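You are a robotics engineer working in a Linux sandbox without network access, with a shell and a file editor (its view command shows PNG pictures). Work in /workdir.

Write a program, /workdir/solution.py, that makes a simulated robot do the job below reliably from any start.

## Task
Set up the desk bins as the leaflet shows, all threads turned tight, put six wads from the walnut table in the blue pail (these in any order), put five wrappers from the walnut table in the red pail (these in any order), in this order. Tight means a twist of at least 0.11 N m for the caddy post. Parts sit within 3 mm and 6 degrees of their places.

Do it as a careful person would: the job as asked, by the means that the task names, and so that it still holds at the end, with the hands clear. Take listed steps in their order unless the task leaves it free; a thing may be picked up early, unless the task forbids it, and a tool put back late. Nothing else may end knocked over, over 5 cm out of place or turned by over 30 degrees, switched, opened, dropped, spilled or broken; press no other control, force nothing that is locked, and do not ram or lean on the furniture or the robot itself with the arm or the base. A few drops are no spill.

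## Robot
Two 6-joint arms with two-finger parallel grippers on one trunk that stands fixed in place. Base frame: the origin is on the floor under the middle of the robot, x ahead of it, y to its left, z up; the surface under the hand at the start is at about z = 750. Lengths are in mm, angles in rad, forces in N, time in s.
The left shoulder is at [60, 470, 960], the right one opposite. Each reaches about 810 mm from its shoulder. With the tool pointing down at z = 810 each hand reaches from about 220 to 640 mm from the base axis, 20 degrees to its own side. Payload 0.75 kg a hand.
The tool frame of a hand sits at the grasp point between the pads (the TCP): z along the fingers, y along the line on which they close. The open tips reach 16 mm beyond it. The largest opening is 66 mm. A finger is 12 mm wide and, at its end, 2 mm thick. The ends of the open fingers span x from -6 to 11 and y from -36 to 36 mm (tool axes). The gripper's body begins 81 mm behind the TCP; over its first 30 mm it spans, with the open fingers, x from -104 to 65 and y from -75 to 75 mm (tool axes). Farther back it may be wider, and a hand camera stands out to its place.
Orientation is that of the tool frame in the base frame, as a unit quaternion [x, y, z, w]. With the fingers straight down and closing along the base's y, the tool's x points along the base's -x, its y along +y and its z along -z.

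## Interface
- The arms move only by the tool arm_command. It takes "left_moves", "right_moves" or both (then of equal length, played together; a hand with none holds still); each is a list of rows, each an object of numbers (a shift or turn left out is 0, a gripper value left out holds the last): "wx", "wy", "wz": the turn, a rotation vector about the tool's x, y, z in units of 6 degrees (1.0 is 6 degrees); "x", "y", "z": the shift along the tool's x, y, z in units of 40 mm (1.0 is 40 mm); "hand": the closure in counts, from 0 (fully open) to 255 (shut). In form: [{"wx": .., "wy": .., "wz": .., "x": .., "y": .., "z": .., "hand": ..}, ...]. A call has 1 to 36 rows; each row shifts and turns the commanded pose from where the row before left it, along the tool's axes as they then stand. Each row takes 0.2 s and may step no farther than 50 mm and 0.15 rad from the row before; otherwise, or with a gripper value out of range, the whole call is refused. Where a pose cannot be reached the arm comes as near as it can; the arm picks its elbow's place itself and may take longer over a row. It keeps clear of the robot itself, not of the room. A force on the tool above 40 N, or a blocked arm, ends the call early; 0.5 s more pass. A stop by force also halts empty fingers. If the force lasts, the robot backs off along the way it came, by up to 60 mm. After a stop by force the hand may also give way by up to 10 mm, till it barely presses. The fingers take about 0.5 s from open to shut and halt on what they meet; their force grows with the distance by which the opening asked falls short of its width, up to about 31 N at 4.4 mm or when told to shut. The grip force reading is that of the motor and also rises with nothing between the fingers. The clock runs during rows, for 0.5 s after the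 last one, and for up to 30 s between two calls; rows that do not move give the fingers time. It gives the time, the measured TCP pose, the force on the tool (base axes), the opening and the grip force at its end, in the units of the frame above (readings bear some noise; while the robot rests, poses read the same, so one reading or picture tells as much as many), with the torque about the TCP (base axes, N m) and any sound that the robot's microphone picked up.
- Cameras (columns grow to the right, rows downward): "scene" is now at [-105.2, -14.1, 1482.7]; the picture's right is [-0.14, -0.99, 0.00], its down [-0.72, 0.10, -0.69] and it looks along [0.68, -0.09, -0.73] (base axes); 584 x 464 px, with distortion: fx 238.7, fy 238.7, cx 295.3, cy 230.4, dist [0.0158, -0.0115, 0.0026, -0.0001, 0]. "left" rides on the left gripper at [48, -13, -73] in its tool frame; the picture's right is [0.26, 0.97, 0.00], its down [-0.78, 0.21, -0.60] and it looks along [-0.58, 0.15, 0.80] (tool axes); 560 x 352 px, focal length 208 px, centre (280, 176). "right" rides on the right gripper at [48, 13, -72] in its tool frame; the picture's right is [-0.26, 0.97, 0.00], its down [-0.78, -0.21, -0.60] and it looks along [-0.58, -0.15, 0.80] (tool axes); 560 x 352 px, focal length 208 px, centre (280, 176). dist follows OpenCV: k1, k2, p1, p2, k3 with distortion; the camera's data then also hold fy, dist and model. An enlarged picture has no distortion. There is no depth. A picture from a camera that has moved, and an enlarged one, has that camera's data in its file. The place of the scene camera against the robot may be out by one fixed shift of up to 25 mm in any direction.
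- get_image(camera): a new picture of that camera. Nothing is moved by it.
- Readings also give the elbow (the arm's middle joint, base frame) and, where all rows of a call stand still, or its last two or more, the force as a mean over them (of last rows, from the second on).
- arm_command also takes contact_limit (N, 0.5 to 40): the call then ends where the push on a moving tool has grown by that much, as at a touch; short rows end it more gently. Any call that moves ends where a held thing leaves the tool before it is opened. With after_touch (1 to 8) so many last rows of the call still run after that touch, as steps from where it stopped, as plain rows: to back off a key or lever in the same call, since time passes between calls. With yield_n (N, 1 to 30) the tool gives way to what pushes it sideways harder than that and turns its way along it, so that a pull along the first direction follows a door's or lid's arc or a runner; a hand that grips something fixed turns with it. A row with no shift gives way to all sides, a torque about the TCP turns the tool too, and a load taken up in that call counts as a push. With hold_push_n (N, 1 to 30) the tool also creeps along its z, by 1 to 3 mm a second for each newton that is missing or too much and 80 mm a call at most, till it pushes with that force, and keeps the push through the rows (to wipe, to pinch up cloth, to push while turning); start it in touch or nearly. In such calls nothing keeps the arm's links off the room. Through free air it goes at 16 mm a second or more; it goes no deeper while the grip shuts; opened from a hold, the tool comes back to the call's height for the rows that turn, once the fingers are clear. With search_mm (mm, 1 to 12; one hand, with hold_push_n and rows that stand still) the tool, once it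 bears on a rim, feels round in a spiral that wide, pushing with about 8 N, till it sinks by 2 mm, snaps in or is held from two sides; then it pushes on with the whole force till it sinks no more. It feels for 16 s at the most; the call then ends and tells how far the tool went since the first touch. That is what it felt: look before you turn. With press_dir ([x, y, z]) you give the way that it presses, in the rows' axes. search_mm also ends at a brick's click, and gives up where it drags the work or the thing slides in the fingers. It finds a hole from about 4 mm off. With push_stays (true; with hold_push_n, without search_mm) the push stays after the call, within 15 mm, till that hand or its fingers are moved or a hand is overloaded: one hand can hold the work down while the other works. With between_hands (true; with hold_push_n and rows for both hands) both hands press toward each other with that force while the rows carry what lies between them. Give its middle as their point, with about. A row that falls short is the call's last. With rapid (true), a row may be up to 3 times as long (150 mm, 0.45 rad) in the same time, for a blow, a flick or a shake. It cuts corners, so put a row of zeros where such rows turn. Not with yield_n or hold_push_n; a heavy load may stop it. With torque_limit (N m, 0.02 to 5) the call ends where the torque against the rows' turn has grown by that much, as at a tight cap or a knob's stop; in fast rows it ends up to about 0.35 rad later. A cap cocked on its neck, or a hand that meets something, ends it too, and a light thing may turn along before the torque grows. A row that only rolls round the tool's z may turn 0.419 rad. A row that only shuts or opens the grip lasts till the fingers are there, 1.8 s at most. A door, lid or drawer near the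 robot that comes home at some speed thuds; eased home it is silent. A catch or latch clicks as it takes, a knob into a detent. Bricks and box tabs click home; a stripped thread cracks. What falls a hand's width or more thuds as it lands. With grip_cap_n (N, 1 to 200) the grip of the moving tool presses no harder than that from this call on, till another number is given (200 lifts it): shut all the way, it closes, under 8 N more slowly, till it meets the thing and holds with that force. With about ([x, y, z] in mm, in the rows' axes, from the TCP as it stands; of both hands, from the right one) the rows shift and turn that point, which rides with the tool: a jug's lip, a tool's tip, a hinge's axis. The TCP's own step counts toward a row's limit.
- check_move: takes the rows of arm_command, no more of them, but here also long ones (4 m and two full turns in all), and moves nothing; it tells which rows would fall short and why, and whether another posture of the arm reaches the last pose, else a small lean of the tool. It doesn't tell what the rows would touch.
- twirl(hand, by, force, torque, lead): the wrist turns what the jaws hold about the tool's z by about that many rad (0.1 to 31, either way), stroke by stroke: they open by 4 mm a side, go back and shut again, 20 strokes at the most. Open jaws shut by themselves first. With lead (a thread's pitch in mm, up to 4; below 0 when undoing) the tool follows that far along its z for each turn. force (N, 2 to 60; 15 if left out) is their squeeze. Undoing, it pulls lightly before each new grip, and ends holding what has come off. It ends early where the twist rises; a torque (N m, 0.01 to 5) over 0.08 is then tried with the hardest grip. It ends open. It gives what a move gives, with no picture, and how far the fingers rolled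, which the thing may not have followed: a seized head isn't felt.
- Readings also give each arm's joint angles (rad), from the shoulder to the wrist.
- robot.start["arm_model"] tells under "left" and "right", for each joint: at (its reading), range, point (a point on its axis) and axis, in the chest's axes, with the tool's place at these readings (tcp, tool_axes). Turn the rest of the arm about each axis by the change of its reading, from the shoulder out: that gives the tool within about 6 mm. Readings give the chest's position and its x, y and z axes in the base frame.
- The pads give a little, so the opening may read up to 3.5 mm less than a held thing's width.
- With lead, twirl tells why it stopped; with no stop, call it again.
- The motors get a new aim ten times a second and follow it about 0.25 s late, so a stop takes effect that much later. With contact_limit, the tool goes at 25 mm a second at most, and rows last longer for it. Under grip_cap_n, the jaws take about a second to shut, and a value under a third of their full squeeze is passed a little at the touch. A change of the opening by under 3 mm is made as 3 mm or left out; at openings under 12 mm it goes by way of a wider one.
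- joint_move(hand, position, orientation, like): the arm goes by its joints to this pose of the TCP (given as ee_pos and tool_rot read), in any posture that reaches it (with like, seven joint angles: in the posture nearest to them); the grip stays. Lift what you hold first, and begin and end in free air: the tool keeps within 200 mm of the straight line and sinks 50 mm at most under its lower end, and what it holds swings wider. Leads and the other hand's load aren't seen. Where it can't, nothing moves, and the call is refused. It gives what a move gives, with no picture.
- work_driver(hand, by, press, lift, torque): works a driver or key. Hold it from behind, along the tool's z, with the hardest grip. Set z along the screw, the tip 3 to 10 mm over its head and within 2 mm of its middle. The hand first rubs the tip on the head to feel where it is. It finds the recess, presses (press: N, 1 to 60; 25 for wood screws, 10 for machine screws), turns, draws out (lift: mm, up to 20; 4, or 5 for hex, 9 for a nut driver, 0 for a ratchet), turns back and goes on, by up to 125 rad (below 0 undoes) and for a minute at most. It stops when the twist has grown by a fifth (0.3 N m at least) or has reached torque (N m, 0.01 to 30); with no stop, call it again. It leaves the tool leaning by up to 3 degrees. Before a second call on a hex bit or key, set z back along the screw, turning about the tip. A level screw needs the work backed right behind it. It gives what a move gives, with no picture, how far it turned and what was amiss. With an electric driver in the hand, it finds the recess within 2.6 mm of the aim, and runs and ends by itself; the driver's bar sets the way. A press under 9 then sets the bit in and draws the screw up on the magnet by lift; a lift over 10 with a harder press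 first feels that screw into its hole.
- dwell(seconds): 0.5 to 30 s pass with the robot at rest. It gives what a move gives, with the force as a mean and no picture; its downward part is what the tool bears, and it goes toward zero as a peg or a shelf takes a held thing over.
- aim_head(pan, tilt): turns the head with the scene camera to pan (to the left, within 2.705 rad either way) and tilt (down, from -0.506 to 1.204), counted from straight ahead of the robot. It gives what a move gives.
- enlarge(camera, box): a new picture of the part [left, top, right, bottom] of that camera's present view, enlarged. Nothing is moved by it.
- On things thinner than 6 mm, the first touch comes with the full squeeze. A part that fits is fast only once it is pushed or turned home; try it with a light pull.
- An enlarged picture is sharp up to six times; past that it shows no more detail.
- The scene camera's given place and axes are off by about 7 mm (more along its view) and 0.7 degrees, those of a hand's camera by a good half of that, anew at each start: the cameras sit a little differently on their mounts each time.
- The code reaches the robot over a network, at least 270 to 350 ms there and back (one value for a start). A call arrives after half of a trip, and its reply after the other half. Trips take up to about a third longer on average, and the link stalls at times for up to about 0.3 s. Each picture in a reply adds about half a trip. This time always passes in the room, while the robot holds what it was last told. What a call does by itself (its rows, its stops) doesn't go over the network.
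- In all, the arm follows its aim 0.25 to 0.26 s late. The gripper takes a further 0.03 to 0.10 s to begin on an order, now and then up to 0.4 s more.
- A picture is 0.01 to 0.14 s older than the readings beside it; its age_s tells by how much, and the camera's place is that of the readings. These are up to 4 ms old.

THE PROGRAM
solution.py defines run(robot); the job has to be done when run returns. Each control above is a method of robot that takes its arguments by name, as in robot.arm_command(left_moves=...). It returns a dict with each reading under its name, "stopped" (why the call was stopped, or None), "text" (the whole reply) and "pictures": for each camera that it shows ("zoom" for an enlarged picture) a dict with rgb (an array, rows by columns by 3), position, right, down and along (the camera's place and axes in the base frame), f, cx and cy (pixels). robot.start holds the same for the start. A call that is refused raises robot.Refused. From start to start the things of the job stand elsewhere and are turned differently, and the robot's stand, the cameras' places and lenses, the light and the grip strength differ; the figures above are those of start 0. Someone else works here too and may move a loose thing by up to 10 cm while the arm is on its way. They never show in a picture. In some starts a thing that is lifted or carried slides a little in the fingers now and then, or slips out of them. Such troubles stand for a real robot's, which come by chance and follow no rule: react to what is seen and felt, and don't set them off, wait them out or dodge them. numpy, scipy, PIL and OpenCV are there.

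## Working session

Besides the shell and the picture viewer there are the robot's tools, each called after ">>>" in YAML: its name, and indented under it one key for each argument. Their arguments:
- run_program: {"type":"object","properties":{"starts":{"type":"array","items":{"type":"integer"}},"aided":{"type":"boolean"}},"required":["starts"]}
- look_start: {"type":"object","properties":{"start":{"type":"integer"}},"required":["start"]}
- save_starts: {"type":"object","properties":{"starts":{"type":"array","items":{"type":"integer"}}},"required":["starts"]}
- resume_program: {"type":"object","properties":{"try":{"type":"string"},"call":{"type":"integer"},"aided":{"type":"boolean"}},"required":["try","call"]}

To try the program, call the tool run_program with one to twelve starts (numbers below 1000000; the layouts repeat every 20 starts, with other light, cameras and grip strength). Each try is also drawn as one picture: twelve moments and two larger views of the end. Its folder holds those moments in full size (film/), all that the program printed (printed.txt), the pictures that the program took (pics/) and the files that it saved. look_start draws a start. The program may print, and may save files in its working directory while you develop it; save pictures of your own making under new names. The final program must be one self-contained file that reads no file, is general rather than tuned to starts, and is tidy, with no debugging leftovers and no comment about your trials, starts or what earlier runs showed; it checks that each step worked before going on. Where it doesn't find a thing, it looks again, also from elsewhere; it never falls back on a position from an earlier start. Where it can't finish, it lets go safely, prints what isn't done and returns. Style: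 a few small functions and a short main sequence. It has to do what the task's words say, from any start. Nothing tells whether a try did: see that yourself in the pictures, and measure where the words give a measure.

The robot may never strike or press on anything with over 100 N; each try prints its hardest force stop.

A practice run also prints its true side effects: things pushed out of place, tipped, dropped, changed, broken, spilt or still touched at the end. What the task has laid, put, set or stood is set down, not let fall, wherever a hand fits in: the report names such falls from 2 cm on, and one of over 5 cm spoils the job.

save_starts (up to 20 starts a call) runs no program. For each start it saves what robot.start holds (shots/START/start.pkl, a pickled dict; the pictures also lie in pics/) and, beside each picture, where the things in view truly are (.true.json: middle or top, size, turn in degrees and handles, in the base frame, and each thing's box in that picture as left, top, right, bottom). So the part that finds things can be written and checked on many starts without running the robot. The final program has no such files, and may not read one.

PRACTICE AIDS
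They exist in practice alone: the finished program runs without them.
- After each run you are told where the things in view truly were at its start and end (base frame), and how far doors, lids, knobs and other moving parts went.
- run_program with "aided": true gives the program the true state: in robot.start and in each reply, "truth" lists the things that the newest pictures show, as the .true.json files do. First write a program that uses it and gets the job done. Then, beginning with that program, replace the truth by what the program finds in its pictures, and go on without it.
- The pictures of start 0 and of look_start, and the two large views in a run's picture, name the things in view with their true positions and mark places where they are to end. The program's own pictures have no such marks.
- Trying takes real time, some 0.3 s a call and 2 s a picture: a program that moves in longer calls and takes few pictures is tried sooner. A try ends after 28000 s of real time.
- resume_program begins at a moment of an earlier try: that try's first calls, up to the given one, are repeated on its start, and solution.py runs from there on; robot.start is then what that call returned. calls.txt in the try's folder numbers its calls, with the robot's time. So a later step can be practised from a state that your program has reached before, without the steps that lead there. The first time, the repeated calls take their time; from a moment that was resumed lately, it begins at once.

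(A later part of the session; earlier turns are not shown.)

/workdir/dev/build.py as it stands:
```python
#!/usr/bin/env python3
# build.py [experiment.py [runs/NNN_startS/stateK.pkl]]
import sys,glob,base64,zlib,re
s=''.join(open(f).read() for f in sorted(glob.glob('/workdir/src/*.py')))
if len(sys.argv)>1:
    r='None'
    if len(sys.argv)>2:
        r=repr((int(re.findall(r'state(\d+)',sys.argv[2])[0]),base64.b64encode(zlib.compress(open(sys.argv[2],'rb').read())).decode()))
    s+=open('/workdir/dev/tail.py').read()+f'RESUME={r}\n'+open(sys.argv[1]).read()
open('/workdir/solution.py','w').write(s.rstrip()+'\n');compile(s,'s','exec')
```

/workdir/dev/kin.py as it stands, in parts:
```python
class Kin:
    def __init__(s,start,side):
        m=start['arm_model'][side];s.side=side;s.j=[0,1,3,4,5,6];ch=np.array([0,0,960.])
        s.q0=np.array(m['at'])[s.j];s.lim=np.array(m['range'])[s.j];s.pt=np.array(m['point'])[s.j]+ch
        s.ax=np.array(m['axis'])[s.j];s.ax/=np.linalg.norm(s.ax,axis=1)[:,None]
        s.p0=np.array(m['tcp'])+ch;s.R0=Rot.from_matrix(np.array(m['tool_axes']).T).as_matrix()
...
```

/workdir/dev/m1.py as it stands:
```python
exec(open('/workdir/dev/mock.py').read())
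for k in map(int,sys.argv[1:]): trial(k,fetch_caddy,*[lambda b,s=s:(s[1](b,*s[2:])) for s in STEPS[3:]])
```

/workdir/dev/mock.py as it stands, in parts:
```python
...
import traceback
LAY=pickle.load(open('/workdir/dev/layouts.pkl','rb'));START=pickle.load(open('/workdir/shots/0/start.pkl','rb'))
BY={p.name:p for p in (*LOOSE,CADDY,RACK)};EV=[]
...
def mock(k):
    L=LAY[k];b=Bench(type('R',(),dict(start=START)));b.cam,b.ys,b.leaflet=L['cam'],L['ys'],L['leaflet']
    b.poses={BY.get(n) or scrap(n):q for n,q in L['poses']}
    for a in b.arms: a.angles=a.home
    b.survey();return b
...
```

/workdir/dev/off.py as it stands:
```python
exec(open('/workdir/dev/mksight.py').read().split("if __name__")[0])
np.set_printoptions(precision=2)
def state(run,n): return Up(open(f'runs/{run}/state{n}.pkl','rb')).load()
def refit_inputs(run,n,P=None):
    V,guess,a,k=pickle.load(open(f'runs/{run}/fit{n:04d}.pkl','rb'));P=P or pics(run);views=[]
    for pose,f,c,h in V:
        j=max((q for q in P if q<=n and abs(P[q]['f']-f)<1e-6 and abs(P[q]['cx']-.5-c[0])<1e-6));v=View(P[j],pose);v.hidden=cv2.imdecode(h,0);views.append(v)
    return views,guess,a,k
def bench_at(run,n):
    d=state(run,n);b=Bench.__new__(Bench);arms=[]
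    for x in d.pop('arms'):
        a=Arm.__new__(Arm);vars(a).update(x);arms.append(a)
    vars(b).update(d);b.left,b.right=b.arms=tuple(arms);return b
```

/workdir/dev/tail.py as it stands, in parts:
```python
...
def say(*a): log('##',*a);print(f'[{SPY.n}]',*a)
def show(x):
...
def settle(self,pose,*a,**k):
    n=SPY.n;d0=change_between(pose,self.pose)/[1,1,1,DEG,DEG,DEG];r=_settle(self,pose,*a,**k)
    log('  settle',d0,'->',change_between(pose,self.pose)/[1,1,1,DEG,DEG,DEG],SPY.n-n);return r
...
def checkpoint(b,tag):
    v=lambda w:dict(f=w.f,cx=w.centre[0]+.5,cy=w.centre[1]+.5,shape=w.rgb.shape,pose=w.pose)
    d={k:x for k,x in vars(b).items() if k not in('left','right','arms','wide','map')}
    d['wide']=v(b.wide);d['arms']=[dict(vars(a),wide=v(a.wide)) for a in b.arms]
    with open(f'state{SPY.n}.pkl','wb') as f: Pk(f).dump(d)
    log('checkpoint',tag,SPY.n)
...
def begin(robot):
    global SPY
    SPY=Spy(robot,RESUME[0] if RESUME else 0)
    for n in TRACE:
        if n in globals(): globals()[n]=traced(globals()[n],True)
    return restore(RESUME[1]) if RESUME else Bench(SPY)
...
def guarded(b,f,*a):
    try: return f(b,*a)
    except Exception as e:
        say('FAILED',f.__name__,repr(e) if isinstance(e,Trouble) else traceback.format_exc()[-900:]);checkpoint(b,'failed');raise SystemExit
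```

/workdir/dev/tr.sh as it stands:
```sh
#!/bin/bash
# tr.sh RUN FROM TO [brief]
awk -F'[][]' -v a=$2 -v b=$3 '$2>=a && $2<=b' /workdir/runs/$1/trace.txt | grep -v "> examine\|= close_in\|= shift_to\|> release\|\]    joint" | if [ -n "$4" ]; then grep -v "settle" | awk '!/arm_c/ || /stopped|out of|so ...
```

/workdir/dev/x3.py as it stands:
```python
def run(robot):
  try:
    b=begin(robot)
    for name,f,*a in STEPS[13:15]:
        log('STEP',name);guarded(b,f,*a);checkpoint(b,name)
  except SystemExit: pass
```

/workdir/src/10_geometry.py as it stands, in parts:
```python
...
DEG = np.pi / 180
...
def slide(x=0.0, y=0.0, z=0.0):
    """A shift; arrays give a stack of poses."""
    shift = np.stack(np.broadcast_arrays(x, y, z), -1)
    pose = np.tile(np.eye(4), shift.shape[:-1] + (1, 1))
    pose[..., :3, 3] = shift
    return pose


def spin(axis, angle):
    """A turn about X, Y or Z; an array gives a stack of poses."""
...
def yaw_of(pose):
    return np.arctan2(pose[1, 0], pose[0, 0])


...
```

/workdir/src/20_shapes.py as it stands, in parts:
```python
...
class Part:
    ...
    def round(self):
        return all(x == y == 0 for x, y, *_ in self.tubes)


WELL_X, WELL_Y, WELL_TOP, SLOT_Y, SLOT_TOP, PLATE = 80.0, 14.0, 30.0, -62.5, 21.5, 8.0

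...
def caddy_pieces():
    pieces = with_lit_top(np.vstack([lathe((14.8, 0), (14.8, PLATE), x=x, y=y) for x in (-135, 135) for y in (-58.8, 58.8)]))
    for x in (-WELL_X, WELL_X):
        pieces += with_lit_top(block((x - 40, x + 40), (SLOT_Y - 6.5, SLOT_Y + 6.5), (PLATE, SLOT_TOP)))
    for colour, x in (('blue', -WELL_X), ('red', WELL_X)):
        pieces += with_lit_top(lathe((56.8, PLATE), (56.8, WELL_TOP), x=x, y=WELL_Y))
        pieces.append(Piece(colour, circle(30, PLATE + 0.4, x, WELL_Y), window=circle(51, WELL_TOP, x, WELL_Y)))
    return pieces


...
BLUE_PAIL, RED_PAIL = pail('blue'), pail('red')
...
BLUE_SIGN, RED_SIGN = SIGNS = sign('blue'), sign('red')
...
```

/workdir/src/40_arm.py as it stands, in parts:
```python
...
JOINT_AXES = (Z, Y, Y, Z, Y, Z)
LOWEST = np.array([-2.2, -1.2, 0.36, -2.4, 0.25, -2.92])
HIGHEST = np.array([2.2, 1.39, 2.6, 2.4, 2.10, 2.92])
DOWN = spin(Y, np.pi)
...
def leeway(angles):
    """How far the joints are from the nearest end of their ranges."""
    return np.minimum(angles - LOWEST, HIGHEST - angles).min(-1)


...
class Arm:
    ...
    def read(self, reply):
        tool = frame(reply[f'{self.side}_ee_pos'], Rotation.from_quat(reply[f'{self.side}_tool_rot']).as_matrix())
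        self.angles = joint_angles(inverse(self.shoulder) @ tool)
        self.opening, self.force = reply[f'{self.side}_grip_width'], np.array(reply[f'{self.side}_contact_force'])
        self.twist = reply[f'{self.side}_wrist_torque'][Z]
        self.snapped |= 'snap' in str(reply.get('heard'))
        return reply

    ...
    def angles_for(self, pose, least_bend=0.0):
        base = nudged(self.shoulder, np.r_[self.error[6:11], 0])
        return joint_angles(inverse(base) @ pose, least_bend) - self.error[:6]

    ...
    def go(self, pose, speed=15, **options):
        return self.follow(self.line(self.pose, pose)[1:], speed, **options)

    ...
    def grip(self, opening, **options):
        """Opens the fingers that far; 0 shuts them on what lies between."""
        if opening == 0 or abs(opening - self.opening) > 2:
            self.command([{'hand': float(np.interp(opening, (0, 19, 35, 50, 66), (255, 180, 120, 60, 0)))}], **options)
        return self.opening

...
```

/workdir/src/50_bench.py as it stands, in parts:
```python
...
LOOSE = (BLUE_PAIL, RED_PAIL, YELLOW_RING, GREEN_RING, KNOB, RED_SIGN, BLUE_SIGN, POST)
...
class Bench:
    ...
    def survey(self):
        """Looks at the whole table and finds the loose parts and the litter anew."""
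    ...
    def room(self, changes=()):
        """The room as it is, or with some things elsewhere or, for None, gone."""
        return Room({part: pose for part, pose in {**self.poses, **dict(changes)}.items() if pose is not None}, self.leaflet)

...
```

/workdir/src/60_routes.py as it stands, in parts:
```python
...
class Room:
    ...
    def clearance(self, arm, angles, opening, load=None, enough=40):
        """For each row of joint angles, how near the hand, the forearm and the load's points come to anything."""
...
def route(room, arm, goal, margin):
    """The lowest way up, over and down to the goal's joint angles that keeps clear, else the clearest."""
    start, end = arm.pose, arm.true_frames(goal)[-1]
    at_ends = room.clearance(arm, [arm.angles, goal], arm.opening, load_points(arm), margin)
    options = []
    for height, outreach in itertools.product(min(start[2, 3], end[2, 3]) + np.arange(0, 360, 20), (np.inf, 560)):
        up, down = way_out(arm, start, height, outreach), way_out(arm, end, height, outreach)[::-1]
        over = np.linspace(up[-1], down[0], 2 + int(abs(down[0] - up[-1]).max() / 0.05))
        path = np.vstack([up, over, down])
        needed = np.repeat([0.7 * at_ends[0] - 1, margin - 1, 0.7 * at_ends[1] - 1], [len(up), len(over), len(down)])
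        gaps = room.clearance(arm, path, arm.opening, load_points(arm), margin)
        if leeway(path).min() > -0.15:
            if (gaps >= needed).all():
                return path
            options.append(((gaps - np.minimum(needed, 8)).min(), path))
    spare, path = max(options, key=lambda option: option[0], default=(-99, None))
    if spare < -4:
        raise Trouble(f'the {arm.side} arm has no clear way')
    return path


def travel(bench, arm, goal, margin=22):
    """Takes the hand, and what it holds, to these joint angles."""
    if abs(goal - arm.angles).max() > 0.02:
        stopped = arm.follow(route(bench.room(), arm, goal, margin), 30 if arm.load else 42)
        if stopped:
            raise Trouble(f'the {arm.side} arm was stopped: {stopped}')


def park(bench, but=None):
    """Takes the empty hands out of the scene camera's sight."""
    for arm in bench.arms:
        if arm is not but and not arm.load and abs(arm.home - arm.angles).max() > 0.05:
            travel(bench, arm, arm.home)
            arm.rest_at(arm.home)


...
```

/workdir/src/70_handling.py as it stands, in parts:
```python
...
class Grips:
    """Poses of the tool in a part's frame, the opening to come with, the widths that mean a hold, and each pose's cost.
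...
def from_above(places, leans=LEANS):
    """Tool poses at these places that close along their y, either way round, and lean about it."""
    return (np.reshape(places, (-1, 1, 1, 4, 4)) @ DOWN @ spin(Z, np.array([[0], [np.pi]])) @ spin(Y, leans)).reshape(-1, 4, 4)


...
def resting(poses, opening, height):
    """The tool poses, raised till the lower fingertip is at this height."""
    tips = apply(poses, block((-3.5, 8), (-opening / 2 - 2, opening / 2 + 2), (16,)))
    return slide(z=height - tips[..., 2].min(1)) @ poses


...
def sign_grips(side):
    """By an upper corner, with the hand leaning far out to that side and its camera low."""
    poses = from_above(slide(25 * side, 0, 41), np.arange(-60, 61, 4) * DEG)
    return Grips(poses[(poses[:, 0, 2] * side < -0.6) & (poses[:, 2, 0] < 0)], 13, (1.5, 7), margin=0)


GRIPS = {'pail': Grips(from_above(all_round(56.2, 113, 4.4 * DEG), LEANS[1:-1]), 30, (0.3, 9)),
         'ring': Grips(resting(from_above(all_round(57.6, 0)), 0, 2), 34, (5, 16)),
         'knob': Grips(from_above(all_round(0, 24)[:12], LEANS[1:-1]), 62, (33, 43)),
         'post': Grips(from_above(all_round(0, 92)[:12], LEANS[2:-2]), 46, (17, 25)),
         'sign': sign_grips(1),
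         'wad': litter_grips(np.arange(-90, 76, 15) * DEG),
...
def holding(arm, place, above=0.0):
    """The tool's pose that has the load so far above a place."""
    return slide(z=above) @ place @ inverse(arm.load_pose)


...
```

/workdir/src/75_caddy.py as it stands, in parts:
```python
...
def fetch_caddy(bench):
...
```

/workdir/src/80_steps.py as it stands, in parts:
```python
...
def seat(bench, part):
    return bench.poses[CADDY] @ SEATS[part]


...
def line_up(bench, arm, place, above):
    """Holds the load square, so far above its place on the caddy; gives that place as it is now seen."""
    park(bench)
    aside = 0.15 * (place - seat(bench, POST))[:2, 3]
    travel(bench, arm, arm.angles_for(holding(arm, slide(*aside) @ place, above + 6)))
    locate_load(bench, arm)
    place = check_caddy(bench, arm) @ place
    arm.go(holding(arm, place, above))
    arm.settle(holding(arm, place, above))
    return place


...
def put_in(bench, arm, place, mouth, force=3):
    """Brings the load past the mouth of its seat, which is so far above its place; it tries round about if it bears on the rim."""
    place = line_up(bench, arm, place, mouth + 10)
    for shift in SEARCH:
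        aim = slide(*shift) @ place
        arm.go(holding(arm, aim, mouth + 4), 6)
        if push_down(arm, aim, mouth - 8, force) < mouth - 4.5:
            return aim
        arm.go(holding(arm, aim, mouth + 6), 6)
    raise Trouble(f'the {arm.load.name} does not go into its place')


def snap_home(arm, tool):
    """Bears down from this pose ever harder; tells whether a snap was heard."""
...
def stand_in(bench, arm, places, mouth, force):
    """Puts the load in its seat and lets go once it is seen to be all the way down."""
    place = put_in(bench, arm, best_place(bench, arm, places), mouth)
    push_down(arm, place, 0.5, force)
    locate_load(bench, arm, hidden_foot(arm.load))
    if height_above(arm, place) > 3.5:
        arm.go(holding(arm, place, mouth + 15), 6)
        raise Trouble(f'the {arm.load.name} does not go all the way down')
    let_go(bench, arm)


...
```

View /tmp/m.png

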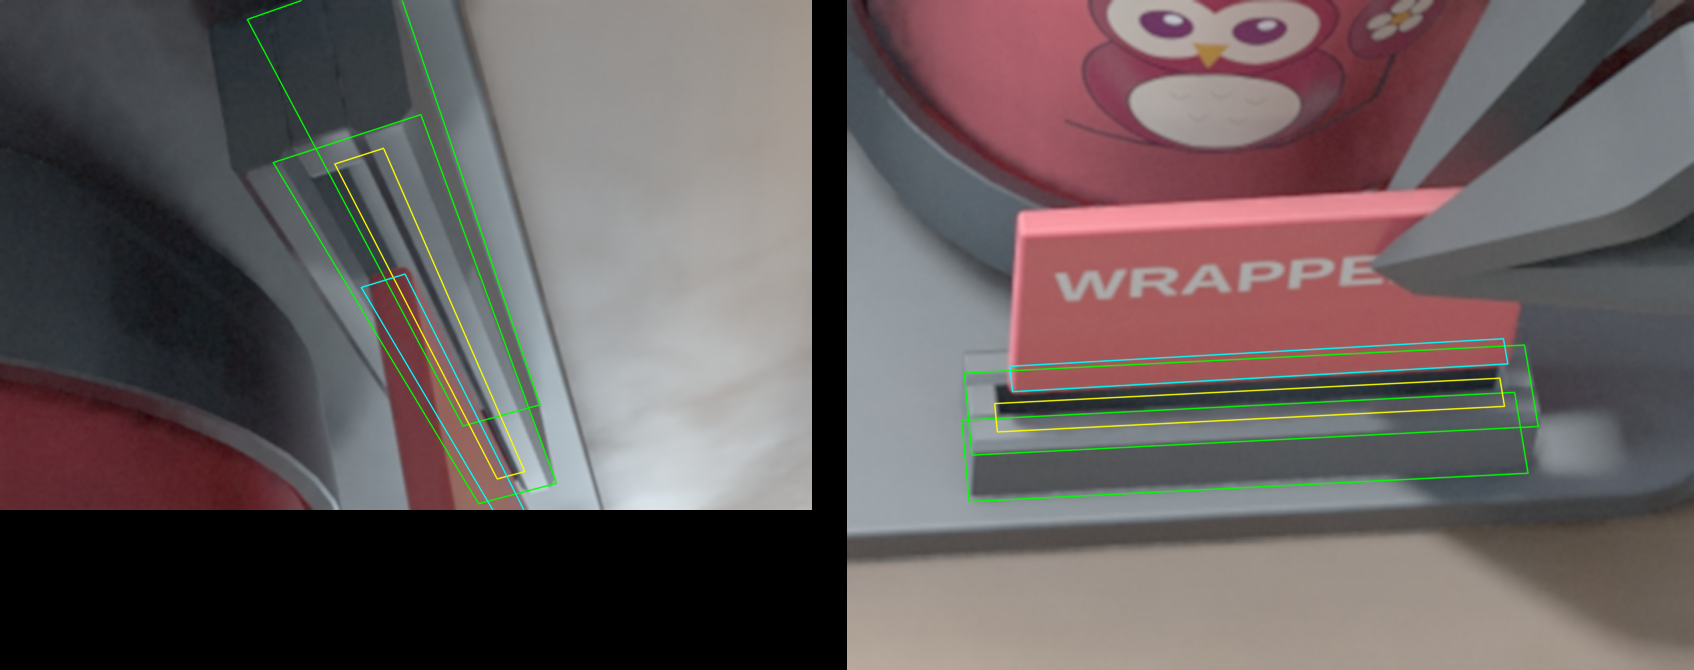

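```bash
cd /workdir && python3 - <<'E'
import pickle
print([j['range'] for j in pickle.load(open('shots/0/start.pkl','rb'))['arm_model']['right']['joints']] if 'joints' in pickle.load(open('shots/0/start.pkl','rb'))['arm_model']['right'] else str(pickle.load(open('shots/0/start.pkl','rb'))['arm_model']['right'])[:900])
def sub(f,a,b):
    s=open(f).read();assert s.count(a)==1,(f,a,s.count(a));open(f,'w').write(s.replace(a,b))
sub('src/20_shapes.py',"-62.5, 21.5, 8.0","-60.2, 21.7, 8.0")
sub('src/20_shapes.py',"(SLOT_Y - 6.5, SLOT_Y + 6.5)","(SLOT_Y - 7.5, SLOT_Y + 7.5)")
sub('src/80_steps.py',"line_up(bench, arm, place, mouth + 10)","line_up(bench, arm, place, mouth + 6)")
sub('src/80_steps.py',"slide(*aside) @ place, above + 6)","slide(*aside) @ place, above + 10)")
sub('src/80_steps.py',"arm.go(holding(arm, place, mouth + 15), 6)","arm.go(holding(arm, place, mouth + 6), 6)")
sub('src/70_handling.py',"np.arange(-60, 61, 4) * DEG)\n    return","np.arange(-64, 65, 4) * DEG)\n    return")
E
cat > dev/m2.py <<'E'
exec(open('/workdir/dev/mock.py').read())
for k in map(int,sys.argv[1:]):
    b=mock(k);fetch_caddy(b);b.mounted|=set(LOOSE)-set(SIGNS);b.survey();A=b.right;G=GRIPS['sign'];o=[]
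    for g in G.poses:
        an=A.angles_for(b.poses[RED_SIGN]@g@slide(z=[0,-25,-65]));o.append(f"{np.arccos(-g[2,2])/DEG:.0f}:{b.room().clearance(A,an,13).min():.0f}/{leeway(an).min():.2f}")
    print(k,b.poses[RED_SIGN][:2,3].round(),round(yaw_of(b.poses[RED_SIGN])/DEG),*o)
if k==11:
  for g in G.poses:
    an=A.angles_for(slide(z=np.array([0,10,20,25]))@seat(b,RED_SIGN)@g);print(round(np.arccos(-g[2,2])/DEG),b.room().clearance(A,an,4),b.room().clearance(A,an,13)[0],leeway(an))
E
(python3 dev/m2.py 0 1 2 3 4 5 & python3 dev/m2.py 6 7 8 9 10 11; wait)
```

```text
{'at': [0.53512, -0.16074, 0.0, 1.71723, -0.00157, 1.59942, 0.53215], 'range': [[-3.05433, 3.05433], [-1.81514, 1.22173], [0.0, 0.0], [0.03491, 3.10669], [-3.05433, 3.05433], [-1.8326, 2.19911], [-3.05433, 3.05433]], 'point': [[60.0, -470.0, -48.0], [60.0, -470.0, 0.0], [60.0, -470.0, 0.0], [69.2, -464.5, 305.7], [241.3, -362.5, 308.5], [327.3, -311.6, 310.0], [326.1, -312.5, 205.2]], 'axis': [[0.0, 0.0, 1.0], [-0.5099, 0.8602, 0.0], [0.0, 0.0, 0.0], [-0.5099, 0.8602, 0.0], [0.8601, 0.5099, 0.0144], [-0.5099, 0.8602, -0.0016], [-0.0114, -0.0087, -0.9999]], 'slides': [False, False, False, False, False, False, False], 'tcp': [325.1, -313.3, 110.3], 'tool_axes': [[-0.9999, -0.0021, 0.0106], [-0.0022, 1.0, -0.0086], [-0.0106, -0.0087, -0.9999]]}
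0 [ 484. -523.] -112 64:5/0.39 60:5/0.42 56:4/0.46 52:4/0.51 48:3/0.55 44:3/0.58 40:3/0.60
1 [ 469. -572.] -83 64:5/0.07 60:5/0.14 56:4/0.20 52:4/0.25 48:3/0.31 44:3/0.36 40:3/0.41
2 [ 416. -565.] -86 64:5/0.25 60:5/0.30 56:4/0.33 52:4/0.34 48:3/0.35 44:3/0.37 40:3/0.40
3 [ 450. -315.] -90 64:-6/0.33 60:1/0.37 56:4/0.42 52:4/0.47 48:3/0.53 44:3/0.59 40:3/0.66
4 [ 434. -429.] -90 64:-6/0.30 60:1/0.33 56:4/0.36 52:4/0.39 48:3/0.43 44:3/0.48 40:3/0.52
5 [ 345. -285.] -112 64:-6/-0.21 60:1/-0.16 56:4/-0.09 52:4/-0.01 48:3/0.07 44:3/0.16 40:3/0.18
6 [ 392. -495.] -109 64:5/0.16 60:5/0.20 56:4/0.24 52:4/0.28 48:3/0.33 44:3/0.38 40:3/0.44
7 [ 384. -524.] -65 64:5/0.14 60:5/0.19 56:4/0.19 52:4/0.20 48:3/0.21 44:3/0.22 40:3/0.24
8 [ 473. -353.] -100 64:5/0.33 60:5/0.37 56:4/0.43 52:4/0.48 48:3/0.55 44:3/0.62 40:3/0.63
9 [ 398. -465.] -95 64:5/0.21 60:5/0.24 56:4/0.27 52:4/0.31 48:3/0.35 44:3/0.39 40:3/0.44
10 [ 316. -398.] -75 64:5/0.08 60:5/0.10 56:4/0.13 52:4/0.16 48:3/0.19 44:3/0.23 40:3/0.28
11 [ 457. -552.] -91 64:5/0.26 60:5/0.31 56:4/0.36 52:4/0.40 48:3/0.44 44:3/0.47 40:3/0.51
64 [9.86 9.74 7.85 7.59] 5.9813004 [-0.    0.03  0.06  0.08]
60 [9.27 8.09 5.87 5.78] 5.3541565 [0.06 0.09 0.13 0.15]
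56 [8.31 6.47 3.31 3.31] 4.672043 [0.13 0.17 0.21 0.23]
52 [5.81 4.85 0.81 0.81] 2.7847664 [0.22 0.26 0.31 0.33]
48 [ 3.33  3.25 -1.66 -1.66] 0.18012166 [0.33 0.34 0.33 0.32]
44 [-1.5  -1.5  -4.09 -4.09] -1.5039072 [0.27 0.26 0.26 0.26]
40 [-6.54 -3.63 -4.16 -4.16] -6.5353746 [0.2 0.2 0.2 0.2]
```

```bash
cd /workdir && python3 - <<'E'
def sub(f,a,b):
    s=open(f).read();assert s.count(a)==1,(f,a,s.count(a));open(f,'w').write(s.replace(a,b))
sub('src/40_arm.py',"0.25, -2.92]","0.25, -3.04]");sub('src/40_arm.py',"2.10, 2.92]","2.10, 3.04]")
sub('src/60_routes.py',"if leeway(path).min() > -0.15:","if leeway(path).min() > -0.15 and abs(path[:, 5]).max() < HIGHEST[5]:")
s=open('src/70_handling.py').read();a=s.index("    poses = from_above(slide(25 * side");b=s.index("GRIPS = {")
open('src/70_handling.py','w').write(s[:a]+"""    poses = slide(25 * side, 0, 41) @ spin(Z, np.pi * (side > 0)) @ DOWN @ spin(Y, np.array([-52, -56, -60]) * DEG)
    return Grips(poses, 13, (1.5, 7), np.array([1, 0, 0]), margin=0)


"""+s[b:])
E
cat > dev/t15.py <<'E'
exec(open('/workdir/dev/lib.py').read())
print(sign_grips(1).poses[1],sign_grips(-1).poses[1])
E
python3 dev/t15.py
(python3 dev/m1.py 0 1 2 3 4 5 & python3 dev/m1.py 6 7 8 9 10 11; wait) 2>&1 | sed 's/s [lr]:.*r:post0.*r:ring[0-9]*/s/' | cut -c1-70 | paste - -; python3 dev/build.py dev/x3.py runs/043_start3/state520.pkl
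```

```text
[[ 0.56 -0.   -0.83 25.  ]
 [-0.   -1.    0.    0.  ]
 [-0.83  0.   -0.56 41.  ]
 [ 0.    0.    0.    1.  ]] [[ -0.56   0.     0.83 -25.  ]
 [  0.     1.     0.     0.  ]
 [ -0.83   0.    -0.56  41.  ]
 [  0.     0.     0.     1.  ]]
6 ok 16s r:sign56 r:sign56 l:sign56 l:wad0 >40/0 l:wad0 >40/0 l:wad0 >	0 ok 17s r:sign56 r:sign56 l:sign56 l:wad0 >40/0 l:wad0 >40/0 l:wad0 >
7 ok 20s r:sign56 r:sign56 l:sign56 l:wad10 >40/0 l:wad0 >40/0 l:wad0 	1 ok 32s r:sign56 r:sign56 l:sign56 l:wad0 >40/0 l:wad0 >40/0 l:wad0 >
2 ok 14s r:sign56 r:sign56 l:sign56 l:wad0 >40/0 l:wad0 >40/0 l:wad0 >	8 ok 29s r:sign56 r:sign56 l:sign56 l:wad10 >40/0 l:wad0 >40/0 l:wad0 
9 ok 15s r:sign56 r:sign56 l:sign56 l:wad10 >40/0 l:wad0 >40/0 l:wad0 	3 ok 18s r:sign56 r:sign56 l:sign56 l:wad10 >40/0 l:wad0 >40/0 l:wad0 
4 ok 17s r:sign56 r:sign56 l:sign56 l:wad0 >40/0 l:wad0 >40/0 l:wad0 >	10 ok 20s r:sign56 r:sign56 l:sign56 l:wad0 >40/0 l:wad10 >40/0 l:wad0
5 ok 14s r:sign56 r:sign56 l:sign56 l:wad0 >40/0 l:wad10 >40/0 l:wad0 	11 ok 22s r:sign56 r:sign56 l:sign56 l:wad0 >40/0 l:wad0 >40/0 r:wad10
```

>>> resume_program:
  try: "043_start3"
  call: 520

```text
start 3: the program ran to its end; ended at 1070 s after 87 calls; force stops 0; side effects: none; picture: runs/046_start3/film.png
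truly, at the start (base frame, mm): bin caddy middle [616.0, 103.0, 765.0], turned -85.0 degrees; blue pail middle [640.0, 370.0, 810.0], turned -84.0 degrees; blue sign middle [485.0, -315.0, 779.0], turned -90.0 degrees; red pail middle [687.0, -163.0, 810.0], turned -101.0 degrees; red sign middle [450.0, -315.0, 779.0], turned -90.0 degrees; caddy post middle [520.0, -315.0, 834.0], turned 90.0 degrees; carrying knob middle [576.0, 491.0, 767.0], turned -90.0 degrees; yellow pail ring middle [767.0, 570.0, 758.0], turned -134.0 degrees; green pail ring middle [687.0, -332.0, 758.0], turned -107.0 degrees; wad middle [535.0, 302.0, 763.0], turned -100.0 degrees; wad middle [294.0, 55.0, 763.0], turned 72.0 degrees; wad middle [569.0, -139.0, 763.0], turned -7.0 degrees; wad middle [387.0, 314.0, 762.0], turned 172.0 degrees; wad middle [435.0, 398.0, 761.0], turned -159.0 degrees; wad middle [274.0, -313.0, 762.0], turned -61.0 degrees; wrapper middle [448.0, 513.0, 760.0], turned -126.0 degrees
truly, at the end (base frame, mm): bin caddy middle [331.0, 5.0, 765.0], turned -87.0 degrees; blue pail middle [340.0, 86.0, 818.0], turned -85.0 degrees; blue sign middle [266.0, 81.0, 779.0], turned -87.0 degrees; red pail middle [348.0, -75.0, 818.0], turned -88.0 degrees; red sign middle [275.0, -78.0, 779.0], turned -87.0 degrees; caddy post middle [345.0, 5.0, 842.0], turned -162.0 degrees; carrying knob middle [345.0, 6.0, 925.0], turned 3.0 degrees; yellow pail ring middle [340.0, 86.0, 874.0], turned -158.0 degrees; green pail ring middle [348.0, -75.0, 874.0], turned -75.0 degrees; wad middle [294.0, 341.0, 763.0], turned 64.0 degrees; wad middle [514.0, -197.0, 763.0], turned -6.0 degrees; wad middle [435.0, 398.0, 761.0], turned -159.0 degrees; wad middle [387.0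, 314.0, 762.0], turned 172.0 degrees; wad middle [274.0, -313.0, 762.0], turned -61.0 degrees; wrapper middle [337.0, -368.0, 760.0], turned -99.0 degrees; wrapper middle [353.0, -291.0, 760.0], turned -60.0 degrees
```

```bash
cd /workdir && W=150 dev/tr.sh 046_start3 530 610 | grep -v "settle\|> push_down\|= put_in\|fit .*share [01].[0-9]*$XX_NEVER_" ; grep "fit .*sign\|fit caddy" runs/046_start3/trace.txt | sed 's/ \+/ /g'
```

```text
[530] arm_c r n=3 p=[ 451.2 -342.4 833.4] F=[ 4.2 0.1 -3.8] w=2.9 t=957.4
[530] > put_in right <[289.6 -75.4 758. ] y-86.8 t0.0> 13.70
[531] arm_c r n=20 p=[ 270.5 -117.9 826.8] F=[-1.2 -1.9 2.9] w=2.9 t=962.3
[536] arm_c r n=2 p=[ 279.9 -104.7 814.9] F=[-2.1 -2.6 1.6] w=2.9 t=966.0
[537] arm_c r n=1 p=[ 280. -104.5 813.2] F=[-1. -1.7 1.2] w=2.9 t=967.0
[538] arm_c r n=4 p=[ 280.3 -103.9 801.5] F=[-1.4 -0.8 2.5] w=2.9 t=968.6
[539] arm_c r n=2 p=[ 279.8 -105.4 800.8] F=[ 2.9 2.5 -3.1] w=2.9 t=969.9
[539] = push_down right <[288.8 -75.9 758. ] y-87.2 t0.0> 5.70 3 -> 4.98 0.0s
[540] arm_c r n=3 p=[ 280.1 -104.5 796.7] F=[-2.2 -3.2 5.2] w=2.9 t=971.5
[541] arm_c r n=1 p=[ 280.3 -104.2 796.6] F=[-0.5 0.6 4. ] w=2.9 t=972.5
[541] = push_down right <[288.8 -75.9 758. ] y-87.2 t0.0> 0.50 3 -> 0.98 0.0s
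[544] arm_c r n=1 p=[ 280.2 -104. 796.8] F=[ 0.1 -1.8 -0.1] w=2.9 t=974.6
[545] arm_c r n=1 p=[ 280.3 -103.9 796.9] F=[-1.3 -0.6 0.1] w=12.8 t=975.9
[546] arm_c r n=4 p=[ 283.8 -140.6 821.7] F=[ 2. 1.5 -3.4] w=12.8 t=977.5
[547] arm_c r n=18 p=[ 281.1 -519.1 1074.4] F=[ 0.9 0.1 -2.8] w=12.8 t=982.0
[553] checkpoint put the red sign in 553
[553] STEP put the blue sign in
[553] > pick_for blue sign . right a(1, 4, 4)
[553] > close_in right blue sign . <[25. 0. 41.] y-0.0 t56.0>
[554] arm_c r n=1 p=[ 279.8 -519.4 1074.9] F=[ 1.6 -0.9 -0.1] w=66.0 t=987.5
[555] arm_c r n=15 p=[ 483.3 -396.9 839. ] F=[-3.8 1.8 1. ] w=66.0 t=991.4
[557] = examine right blue sign -> True 0.1s
[558] arm_c r n=1 p=[ 484.7 -397.1 838.5] F=[-1.8 0.6 1.4] w=13.4 t=993.8
[559] arm_c r n=4 p=[ 484. -364.6 815.1] F=[ 1.6 -0.8 1.5] w=13.4 t=995.5
[560] arm_c r n=4 {'contact_limit': 10} p=[ 484.4 -342.6 798.7] F=[-1.5 0.6 1.3] w=13.4 t=997.4
[561] arm_c r n=1 {'grip_cap_n': 200} p=[ 485. -342.7 799. ] F=[-0.7 -0.5 3.5] w=2.9 t=998.6
[562] arm_c r n=4 p=[ 484. -342.9 812.8] F=[ 3.4 -1.1 -3.4] w=2.9 t=1000.2
[563] arm_c r n=3 p=[ 484.5 -343.2 834.8] F=[ 4.4 0.7 -2.4] w=2.9 t=1001.6
[563] > hand_over right left . <[289.1 4.5 971. ] y-87.1 t0.0> <[280.9 84.2 758. ] y-87.1 t0.0>
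[564] arm_c r n=20 p=[ 278.8 -24.2 1010. ] F=[3.1 4.5 0.3] w=2.9 t=1006.6
[567] arm_c r n=11 p=[ 275.7 -24.5 1009.4] F=[ 0.4 -0.6 0.4] w=2.9 t=1010.5
[568] arm_c r n=11 p=[ 278. -24.1 1008.9] F=[-2.1 -1. -1.7] w=2.9 t=1013.6
[568] > close_in left blue sign . <[-25. 0. 41.] y180.0 t56.0>
[569] arm_c l n=1 p=[ 278.4 519.8 1076.5] F=[-1.9 -0.3 -1.1] w=65.8 t=1014.9
[570] arm_c l n=14 p=[ 271.8 83.6 1055.8] F=[-0.6 1.5 2.3] w=65.8 t=1018.5
[572] = examine left blue sign -> True 0.1s
[573] arm_c l n=1 p=[ 272.9 82.9 1056.3] F=[ 0.9 -0.3 1.6] w=13.6 t=1020.9
[574] arm_c l n=4 p=[ 274.4 53.1 1029.7] F=[-1.5 2.5 0. ] w=13.6 t=1022.5
[575] arm_c l n=4 {'contact_limit': 10} p=[ 276.2 30.4 1014. ] F=[-2.2 2.9 0.6] w=13.6 t=1024.5
[576] arm_c l n=1 {'grip_cap_n': 200} p=[ 277.2 30.4 1014.4] F=[-2. 3.2 0.4] w=2.9 t=1025.7
[577] arm_c r n=1 p=[ 278.3 -23.9 1010.3] F=[-0.3 -0.9 0.3] w=2.9 t=1026.7
[578] arm_c r n=1 p=[ 278.7 -23.7 1010.3] F=[ 1.1 -0.1 0. ] w=12.8 t=1027.9
[579] arm_c r n=4 p=[ 281.8 -59.7 1037.6] F=[ 2.4 4.4 -0.3] w=12.8 t=1029.6
[579] > put_in left <[280.9 84.2 758. ] y-87.1 t0.0> 13.70
[580] arm_c r n=15 p=[ 279.4 -518.4 1078.4] F=[ 1.3 -0.3 -1.3] w=12.8 t=1033.4
[582] arm_c l n=9 p=[258.7 122.2 830.7] F=[-2.8 1.7 1.6] w=2.9 t=1037.3
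[587] arm_c l n=2 p=[271.6 110.8 821. ] F=[-2.4 2.5 2.6] w=2.9 t=1040.8
[588] arm_c l n=11 p=[271.8 110. 821.3] F=[-0.7 -0.5 -0.4] w=2.9 t=1043.8
[589] arm_c l n=11 p=[269.1 110.2 819.8] F=[-1.2 0.3 -0.2] w=2.9 t=1046.9
[590] arm_c l n=11 p=[270.5 111. 819.5] F=[-1.4 0.4 -0.1] w=2.9 t=1049.9
[591] arm_c l n=2 p=[270.8 110.1 817.7] F=[-0.1 1.3 2.5] w=2.9 t=1051.1
[592] arm_c l n=5 p=[270.6 108.7 805.9] F=[-0.9 1.2 3.4] w=2.9 t=1053.0
[593] arm_c l n=2 p=[270.1 110.2 805.1] F=[ 1.7 -3. 0.4] w=2.9 t=1054.2
[593] = push_down left <[280.7 84.4 758. ] y-87.1 t0.0> 5.70 3 -> 5.02 0.0s
[594] arm_c l n=3 p=[270.9 109. 802.2] F=[-4. 8.1 10.6] w=2.9 t=1055.7
[595] arm_c l n=2 p=[270.2 108.7 802.3] F=[ 1. -2.8 2.4] w=2.9 t=1057.0
[595] = push_down left <[280.7 84.4 758. ] y-87.1 t0.0> 0.50 3 -> 2.34 0.0s
[598] arm_c l n=1 p=[270.1 108.7 802.5] F=[ 0.1 0.6 -0.5] w=2.9 t=1059.0
[599] arm_c l n=1 p=[270.2 108.6 802.6] F=[-0.2 0.7 0. ] w=12.8 t=1060.3
[600] arm_c l n=4 p=[269.1 146.8 827.2] F=[ 1.5 -2.2 -3.9] w=12.8 t=1061.9
[601] arm_c l n=18 p=[ 280. 517.8 1077.4] F=[ 0.2 -0.2 -2.8] w=12.8 t=1066.4
[607] checkpoint put the blue sign in 607
[524] fit red sign <[ 463.3 -311.9 758. ] y-90.4 t0.0> d [-3.5 1.7 -0. 0. -0. -0.3] share 1.00
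[524] fit red sign <[ 463.8 -311.9 758. ] y-90.4 t0.0> d [ 0.6 0. -0. 0. 0. -0. ] share 0.49
[533] fit red sign <[280.1 -88.8 789.3] y-86.6 t0.4> d [-1.5 0.6 2. 0.2 -0.1 0.2] share 0.84
[535] fit caddy <[344.9 7. 750. ] y-87.2 t0.0> d [-0.3 -0.9 -0. 0. -0. -0.3] share 0.62
[543] fit red sign <[288.8 -75. 759.8] y-87.1 t0.1> d [-0.9 0.1 0.8 -0.1 -0. 0.1] share 1.00
[552] fit caddy <[345. 7.3 750. ] y-87.1 t0.0> d [ 0.1 0.3 0. 0. -0. 0. ] share 0.68
[553] fit red sign <[289.8 -75.1 758. ] y-86.9 t0.0> d [ 0.9 0.5 0. -0. 0. 0.2] share 1.00
[557] fit blue sign <[ 497.2 -311.8 758. ] y-90.5 t0.0> d [-0.6 1. -0. 0. -0. -0.7] share 1.00
[557] fit blue sign <[ 498. -311.8 758. ] y-90.5 t0.0> d [ 0.8 0. 0. -0. 0. 0. ] share 0.41
[566] fit blue sign <[289.5 4. 972.9] y-86.0 t1.0> d [-1.9 -0.4 3.6 1.2 -0.7 0.9] share 0.89
[572] fit blue sign <[289.8 4.2 971.2] y-87.0 t0.1> d [ 0.6 0.3 -0. -0. -0. 0. ] share 0.72
[572] fit blue sign <[289.7 4.2 971.2] y-87.0 t0.1> d [-0.2 0. -0. -0. -0. 0. ] share 0.46
[584] fit blue sign <[269.3 96.1 788.5] y-87.4 t1.0> d [-0.5 0.1 -0.1 -0.6 -0.7 -0.2] share 0.77
[586] fit caddy <[344.8 7.5 750. ] y-87.1 t0.0> d [-0.2 0.2 0. -0. -0. -0. ] share 0.57
[597] fit blue sign <[279.4 83.4 759.7] y-87.1 t0.4> d [-1.2 0.8 -0.7 0.7 0.6 0.1] share 1.00
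[606] fit caddy <[345.1 7.4 750. ] y-87.1 t0.0> d [ 0.2 -0. 0. 0. -0. -0. ] share 0.64
[607] fit blue sign <[280.6 83.5 758. ] y-87.3 t0.0> d [-0.3 -0.8 -0. -0. -0. -0.1] share 1.00
```

```bash
cd /workdir && cat > dev/x3.py <<'E'
def plan(b):
    A=b.right;S=RED_SIGN;T=seat(b,S)@resting(from_above(spin(Z,np.pi/2)),0,42)
    an=A.angles_for(T);g=b.room({S:None}).clearance(A,an,24,enough=15);m=np.where(leeway(an)>.03,g,-99)-abs(np.arccos(-T[:,2,2]));return T[m.argmax()],m.max()
def run(robot):
  try:
    b=begin(robot);A=b.right
    tool,m=plan(b);say(show(tool),m);A.grip(24);travel(b,A,A.angles_for(tool@slide(z=-40)));A.go(tool@slide(z=-12));A.settle(tool@slide(z=-12));A.go(tool,5)
    A.snapped=False;say(snap_home(A,tool),A.force);A.go(tool@slide(z=-50));park(b);b.survey();checkpoint(b,'pushed')
    guarded(b,bin_litter,'wad',BLUE_PAIL,2)
  except SystemExit: pass
E
cat > dev/t15.py <<'E'
exec(open('/workdir/dev/off.py').read())
exec(open('/workdir/dev/x3.py').read())
b=bench_at('046_start3',607);print(plan(b))
E
python3 dev/t15.py && python3 dev/build.py dev/x3.py runs/046_start3/state607.pkl
```

```text
(array([[ -0.86,  -0.05,   0.5 , 288.91],
       [ -0.04,   1.  ,   0.02, -75.46],
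       [ -0.5 ,   0.  ,  -0.87, 817.86],
       [  0.  ,   0.  ,   0.  ,   1.  ]]), np.float64(8.275008096960295))
```

>>> resume_program:
  try: "046_start3"
  call: 607

```text
start 3: the program ran to its end; ended at 1176 s after 54 calls; force stops 0; side effects: bins blue ring is still touched; picture: runs/047_start3/film.png
truly, at the start (base frame, mm): bin caddy middle [616.0, 103.0, 765.0], turned -85.0 degrees; blue pail middle [640.0, 370.0, 810.0], turned -84.0 degrees; blue sign middle [485.0, -315.0, 779.0], turned -90.0 degrees; red pail middle [687.0, -163.0, 810.0], turned -101.0 degrees; red sign middle [450.0, -315.0, 779.0], turned -90.0 degrees; caddy post middle [520.0, -315.0, 834.0], turned 90.0 degrees; carrying knob middle [576.0, 491.0, 767.0], turned -90.0 degrees; yellow pail ring middle [767.0, 570.0, 758.0], turned -134.0 degrees; green pail ring middle [687.0, -332.0, 758.0], turned -107.0 degrees; wad middle [535.0, 302.0, 763.0], turned -100.0 degrees; wad middle [294.0, 55.0, 763.0], turned 72.0 degrees; wad middle [569.0, -139.0, 763.0], turned -7.0 degrees; wad middle [387.0, 314.0, 762.0], turned 172.0 degrees; wad middle [435.0, 398.0, 761.0], turned -159.0 degrees; wad middle [274.0, -313.0, 762.0], turned -61.0 degrees; wrapper middle [448.0, 513.0, 760.0], turned -126.0 degrees
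truly, at the end (base frame, mm): bin caddy middle [331.0, 5.0, 765.0], turned -87.0 degrees; blue pail middle [341.0, 87.0, 894.0], turned -86.0 degrees; blue sign middle [266.0, 81.0, 779.0], turned -87.0 degrees; red pail middle [348.0, -75.0, 818.0], turned -88.0 degrees; red sign middle [275.0, -78.0, 779.0], turned -87.0 degrees; caddy post middle [345.0, 5.0, 842.0], turned -162.0 degrees; carrying knob middle [345.0, 5.0, 925.0], turned 4.0 degrees; yellow pail ring middle [339.0, 87.0, 950.0], turned -158.0 degrees; green pail ring middle [348.0, -75.0, 874.0], turned -75.0 degrees; wad middle [346.0, 97.0, 851.0], turned 57.0 degrees; blue pail top [343.0, 87.0, 838.0], turned -86.0 degrees; wad middle [514.0, -197.0, 763.0], turned -6.0 degrees; wad middle [317.0, 64.0, 857.0], turned 65.0 degrees; wad middle [435.0, 398.0, 761.0], turned -159.0 degrees; wad middle [274.0, -313.0, 762.0], turned -61.0 degrees; wrapper middle [337.0, -368.0, 760.0], turned -99.0 degrees
[611] <[288.8 -75.6 817.9] y-177.2 t30.0> 8.274992838171233
[620] False [-1.6 -0.8 29.9]
```

```bash
cd /workdir && W=200 dev/tr.sh 047_start3 628 670 | grep -v "settle"
```

```text
[628] arm_c l n=1 p=[ 279.3 519.4 1076.6] F=[ 0.5 -0.7 -0.4] w=66.0 t=1097.8
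[629] arm_c l n=18 p=[302.2 346. 837.6] F=[0.9 0.5 1.7] w=66.0 t=1102.3
[630] = examine left wad -> True 0.0s
[631] arm_c l n=3 p=[294.2 342.8 796.8] F=[ 0.7 -0.4 1.9] w=66.0 t=1104.2
[632] arm_c l n=4 {'contact_limit': 10} p=[290.6 340.6 769.6] F=[1.1 0.1 2.2] w=66.0 t=1106.2
[633] arm_c l n=15 {'hold_push_n': 10, 'press_dir': [0.17872540685491942, 0.0026212145455785387, 0.9838955016559682], 'grip_cap_n': 9} p=[289.7 340.4 768. ] F=[-1.7 2.2 15.2] w=32.6 t=1112.8
[634] arm_c l n=4 p=[288. 340.7 779.8] F=[-0.4 0.2 -3.7] w=31.5 t=1114.4
[634] = take_litter wad (left,right) -> True 0.2s
[634] > put_in_pail left blue pail
[634] > way_into left blue pail 40.50
[634] = way_into left blue pail 40.50 -> (<[355.2 87.9 882. ] y37.7 t0.0>,.) 0.3s
[635] arm_c l n=15 p=[337. 89.1 924.9] F=[-2.6 4.1 -1.7] w=31.5 t=1118.7
[637] fit caddy <[344.7 7.7 750. ] y-86.7 t0.0> d [-0.4 0.4 0. -0. -0. 0.5] share 0.50
[638] arm_c l n=3 p=[337.3 89. 896.9] F=[ 0.5 -0.5 2.1] w=31.5 t=1121.2
[639] arm_c l n=7 {'contact_limit': 8} p=[335.6 89.1 838. ] F=[ 0.7 -0.5 1.4] w=31.5 t=1124.5
[640] arm_c l n=1 p=[336.1 88.9 837.3] F=[ 0.9 -0.1 3. ] w=40.0 t=1125.7
[641] arm_c l n=4 p=[335.7 89.1 875.3] F=[ 1.1 -0.3 -2.9] w=40.5 t=1127.4
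[642] arm_c l n=1 p=[337. 88.2 877.3] F=[ 2.8 -3.3 -2.5] w=66.0 t=1128.6
[643] arm_c l n=4 p=[337.6 89.5 915.2] F=[ 0.1 -0.3 -3.3] w=66.0 t=1130.3
[643] > take_litter wad (left,right)
[643] > close_in left wad . <[ 0. 0. 18.5] y180.0 t0.0>
[644] arm_c l n=11 p=[381.8 314. 828.6] F=[ 0.2 -0.5 1.4] w=66.0 t=1133.6
[645] = examine left wad -> True 0.0s
[646] arm_c l n=3 p=[381.4 316.2 791.7] F=[0.5 0.4 1.5] w=66.0 t=1135.6
[647] arm_c l n=11 p=[381.4 316.6 791.3] F=[-0.4 0.6 -0.4] w=66.0 t=1138.8
[648] arm_c l n=11 p=[383.5 316.3 794.8] F=[-0.5 0.5 -1.5] w=66.0 t=1141.8
[649] arm_c l n=11 p=[384.6 315.5 796.1] F=[-1.1 0.4 -0.3] w=66.0 t=1144.8
[650] arm_c l n=5 {'contact_limit': 10} p=[386. 315.2 767.5] F=[-0.8 0.9 1.8] w=66.0 t=1147.0
[651] arm_c l n=15 {'hold_push_n': 10, 'press_dir': [-0.00021332349239931603, 0.0012801797810060016, 0.9999991578160531], 'grip_cap_n': 9} p=[386.3 316.5 766.4] F=[-5.9 4.6 17.6] w=31.5 t=1153.7
[652] arm_c l n=4 p=[385.1 316.7 772.8] F=[ 1.4 0.3 -3.8] w=31.5 t=1155.4
[652] = take_litter wad (left,right) -> True 0.4s
[652] > put_in_pail left blue pail
[652] > way_into left blue pail 40.50
[652] = way_into left blue pail 40.50 -> (<[354. 88.3 882. ] y37.6 t0.0>,.) 0.3s
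[653] arm_c l n=14 p=[334.3 87.8 923.1] F=[-1.9 4.6 -0.9] w=31.5 t=1159.5
[655] fit caddy <[344.7 7.3 750. ] y-86.9 t0.0> d [ 0. -0.4 0. 0. -0. -0.2] share 0.52
[656] arm_c l n=3 p=[337.2 87.8 895.1] F=[0.5 0.9 1.6] w=31.5 t=1162.1
[657] arm_c l n=7 {'contact_limit': 8} p=[336.4 87.9 836.4] F=[0.5 0.6 2. ] w=31.5 t=1165.4
[658] arm_c l n=1 p=[336.9 87.8 835.8] F=[ 1.2 -0.3 4.4] w=39.4 t=1166.6
[659] arm_c l n=4 p=[335.2 88.1 872.4] F=[ 0.4 -1.3 -3.8] w=40.0 t=1168.3
[660] arm_c l n=1 p=[336.8 88.4 875.1] F=[ 0.9 -1.8 -2.5] w=40.7 t=1174.1
[661] arm_c l n=4 p=[336.2 87.9 911.5] F=[ 0.9 -1.5 -3.4] w=40.7 t=1175.7
```

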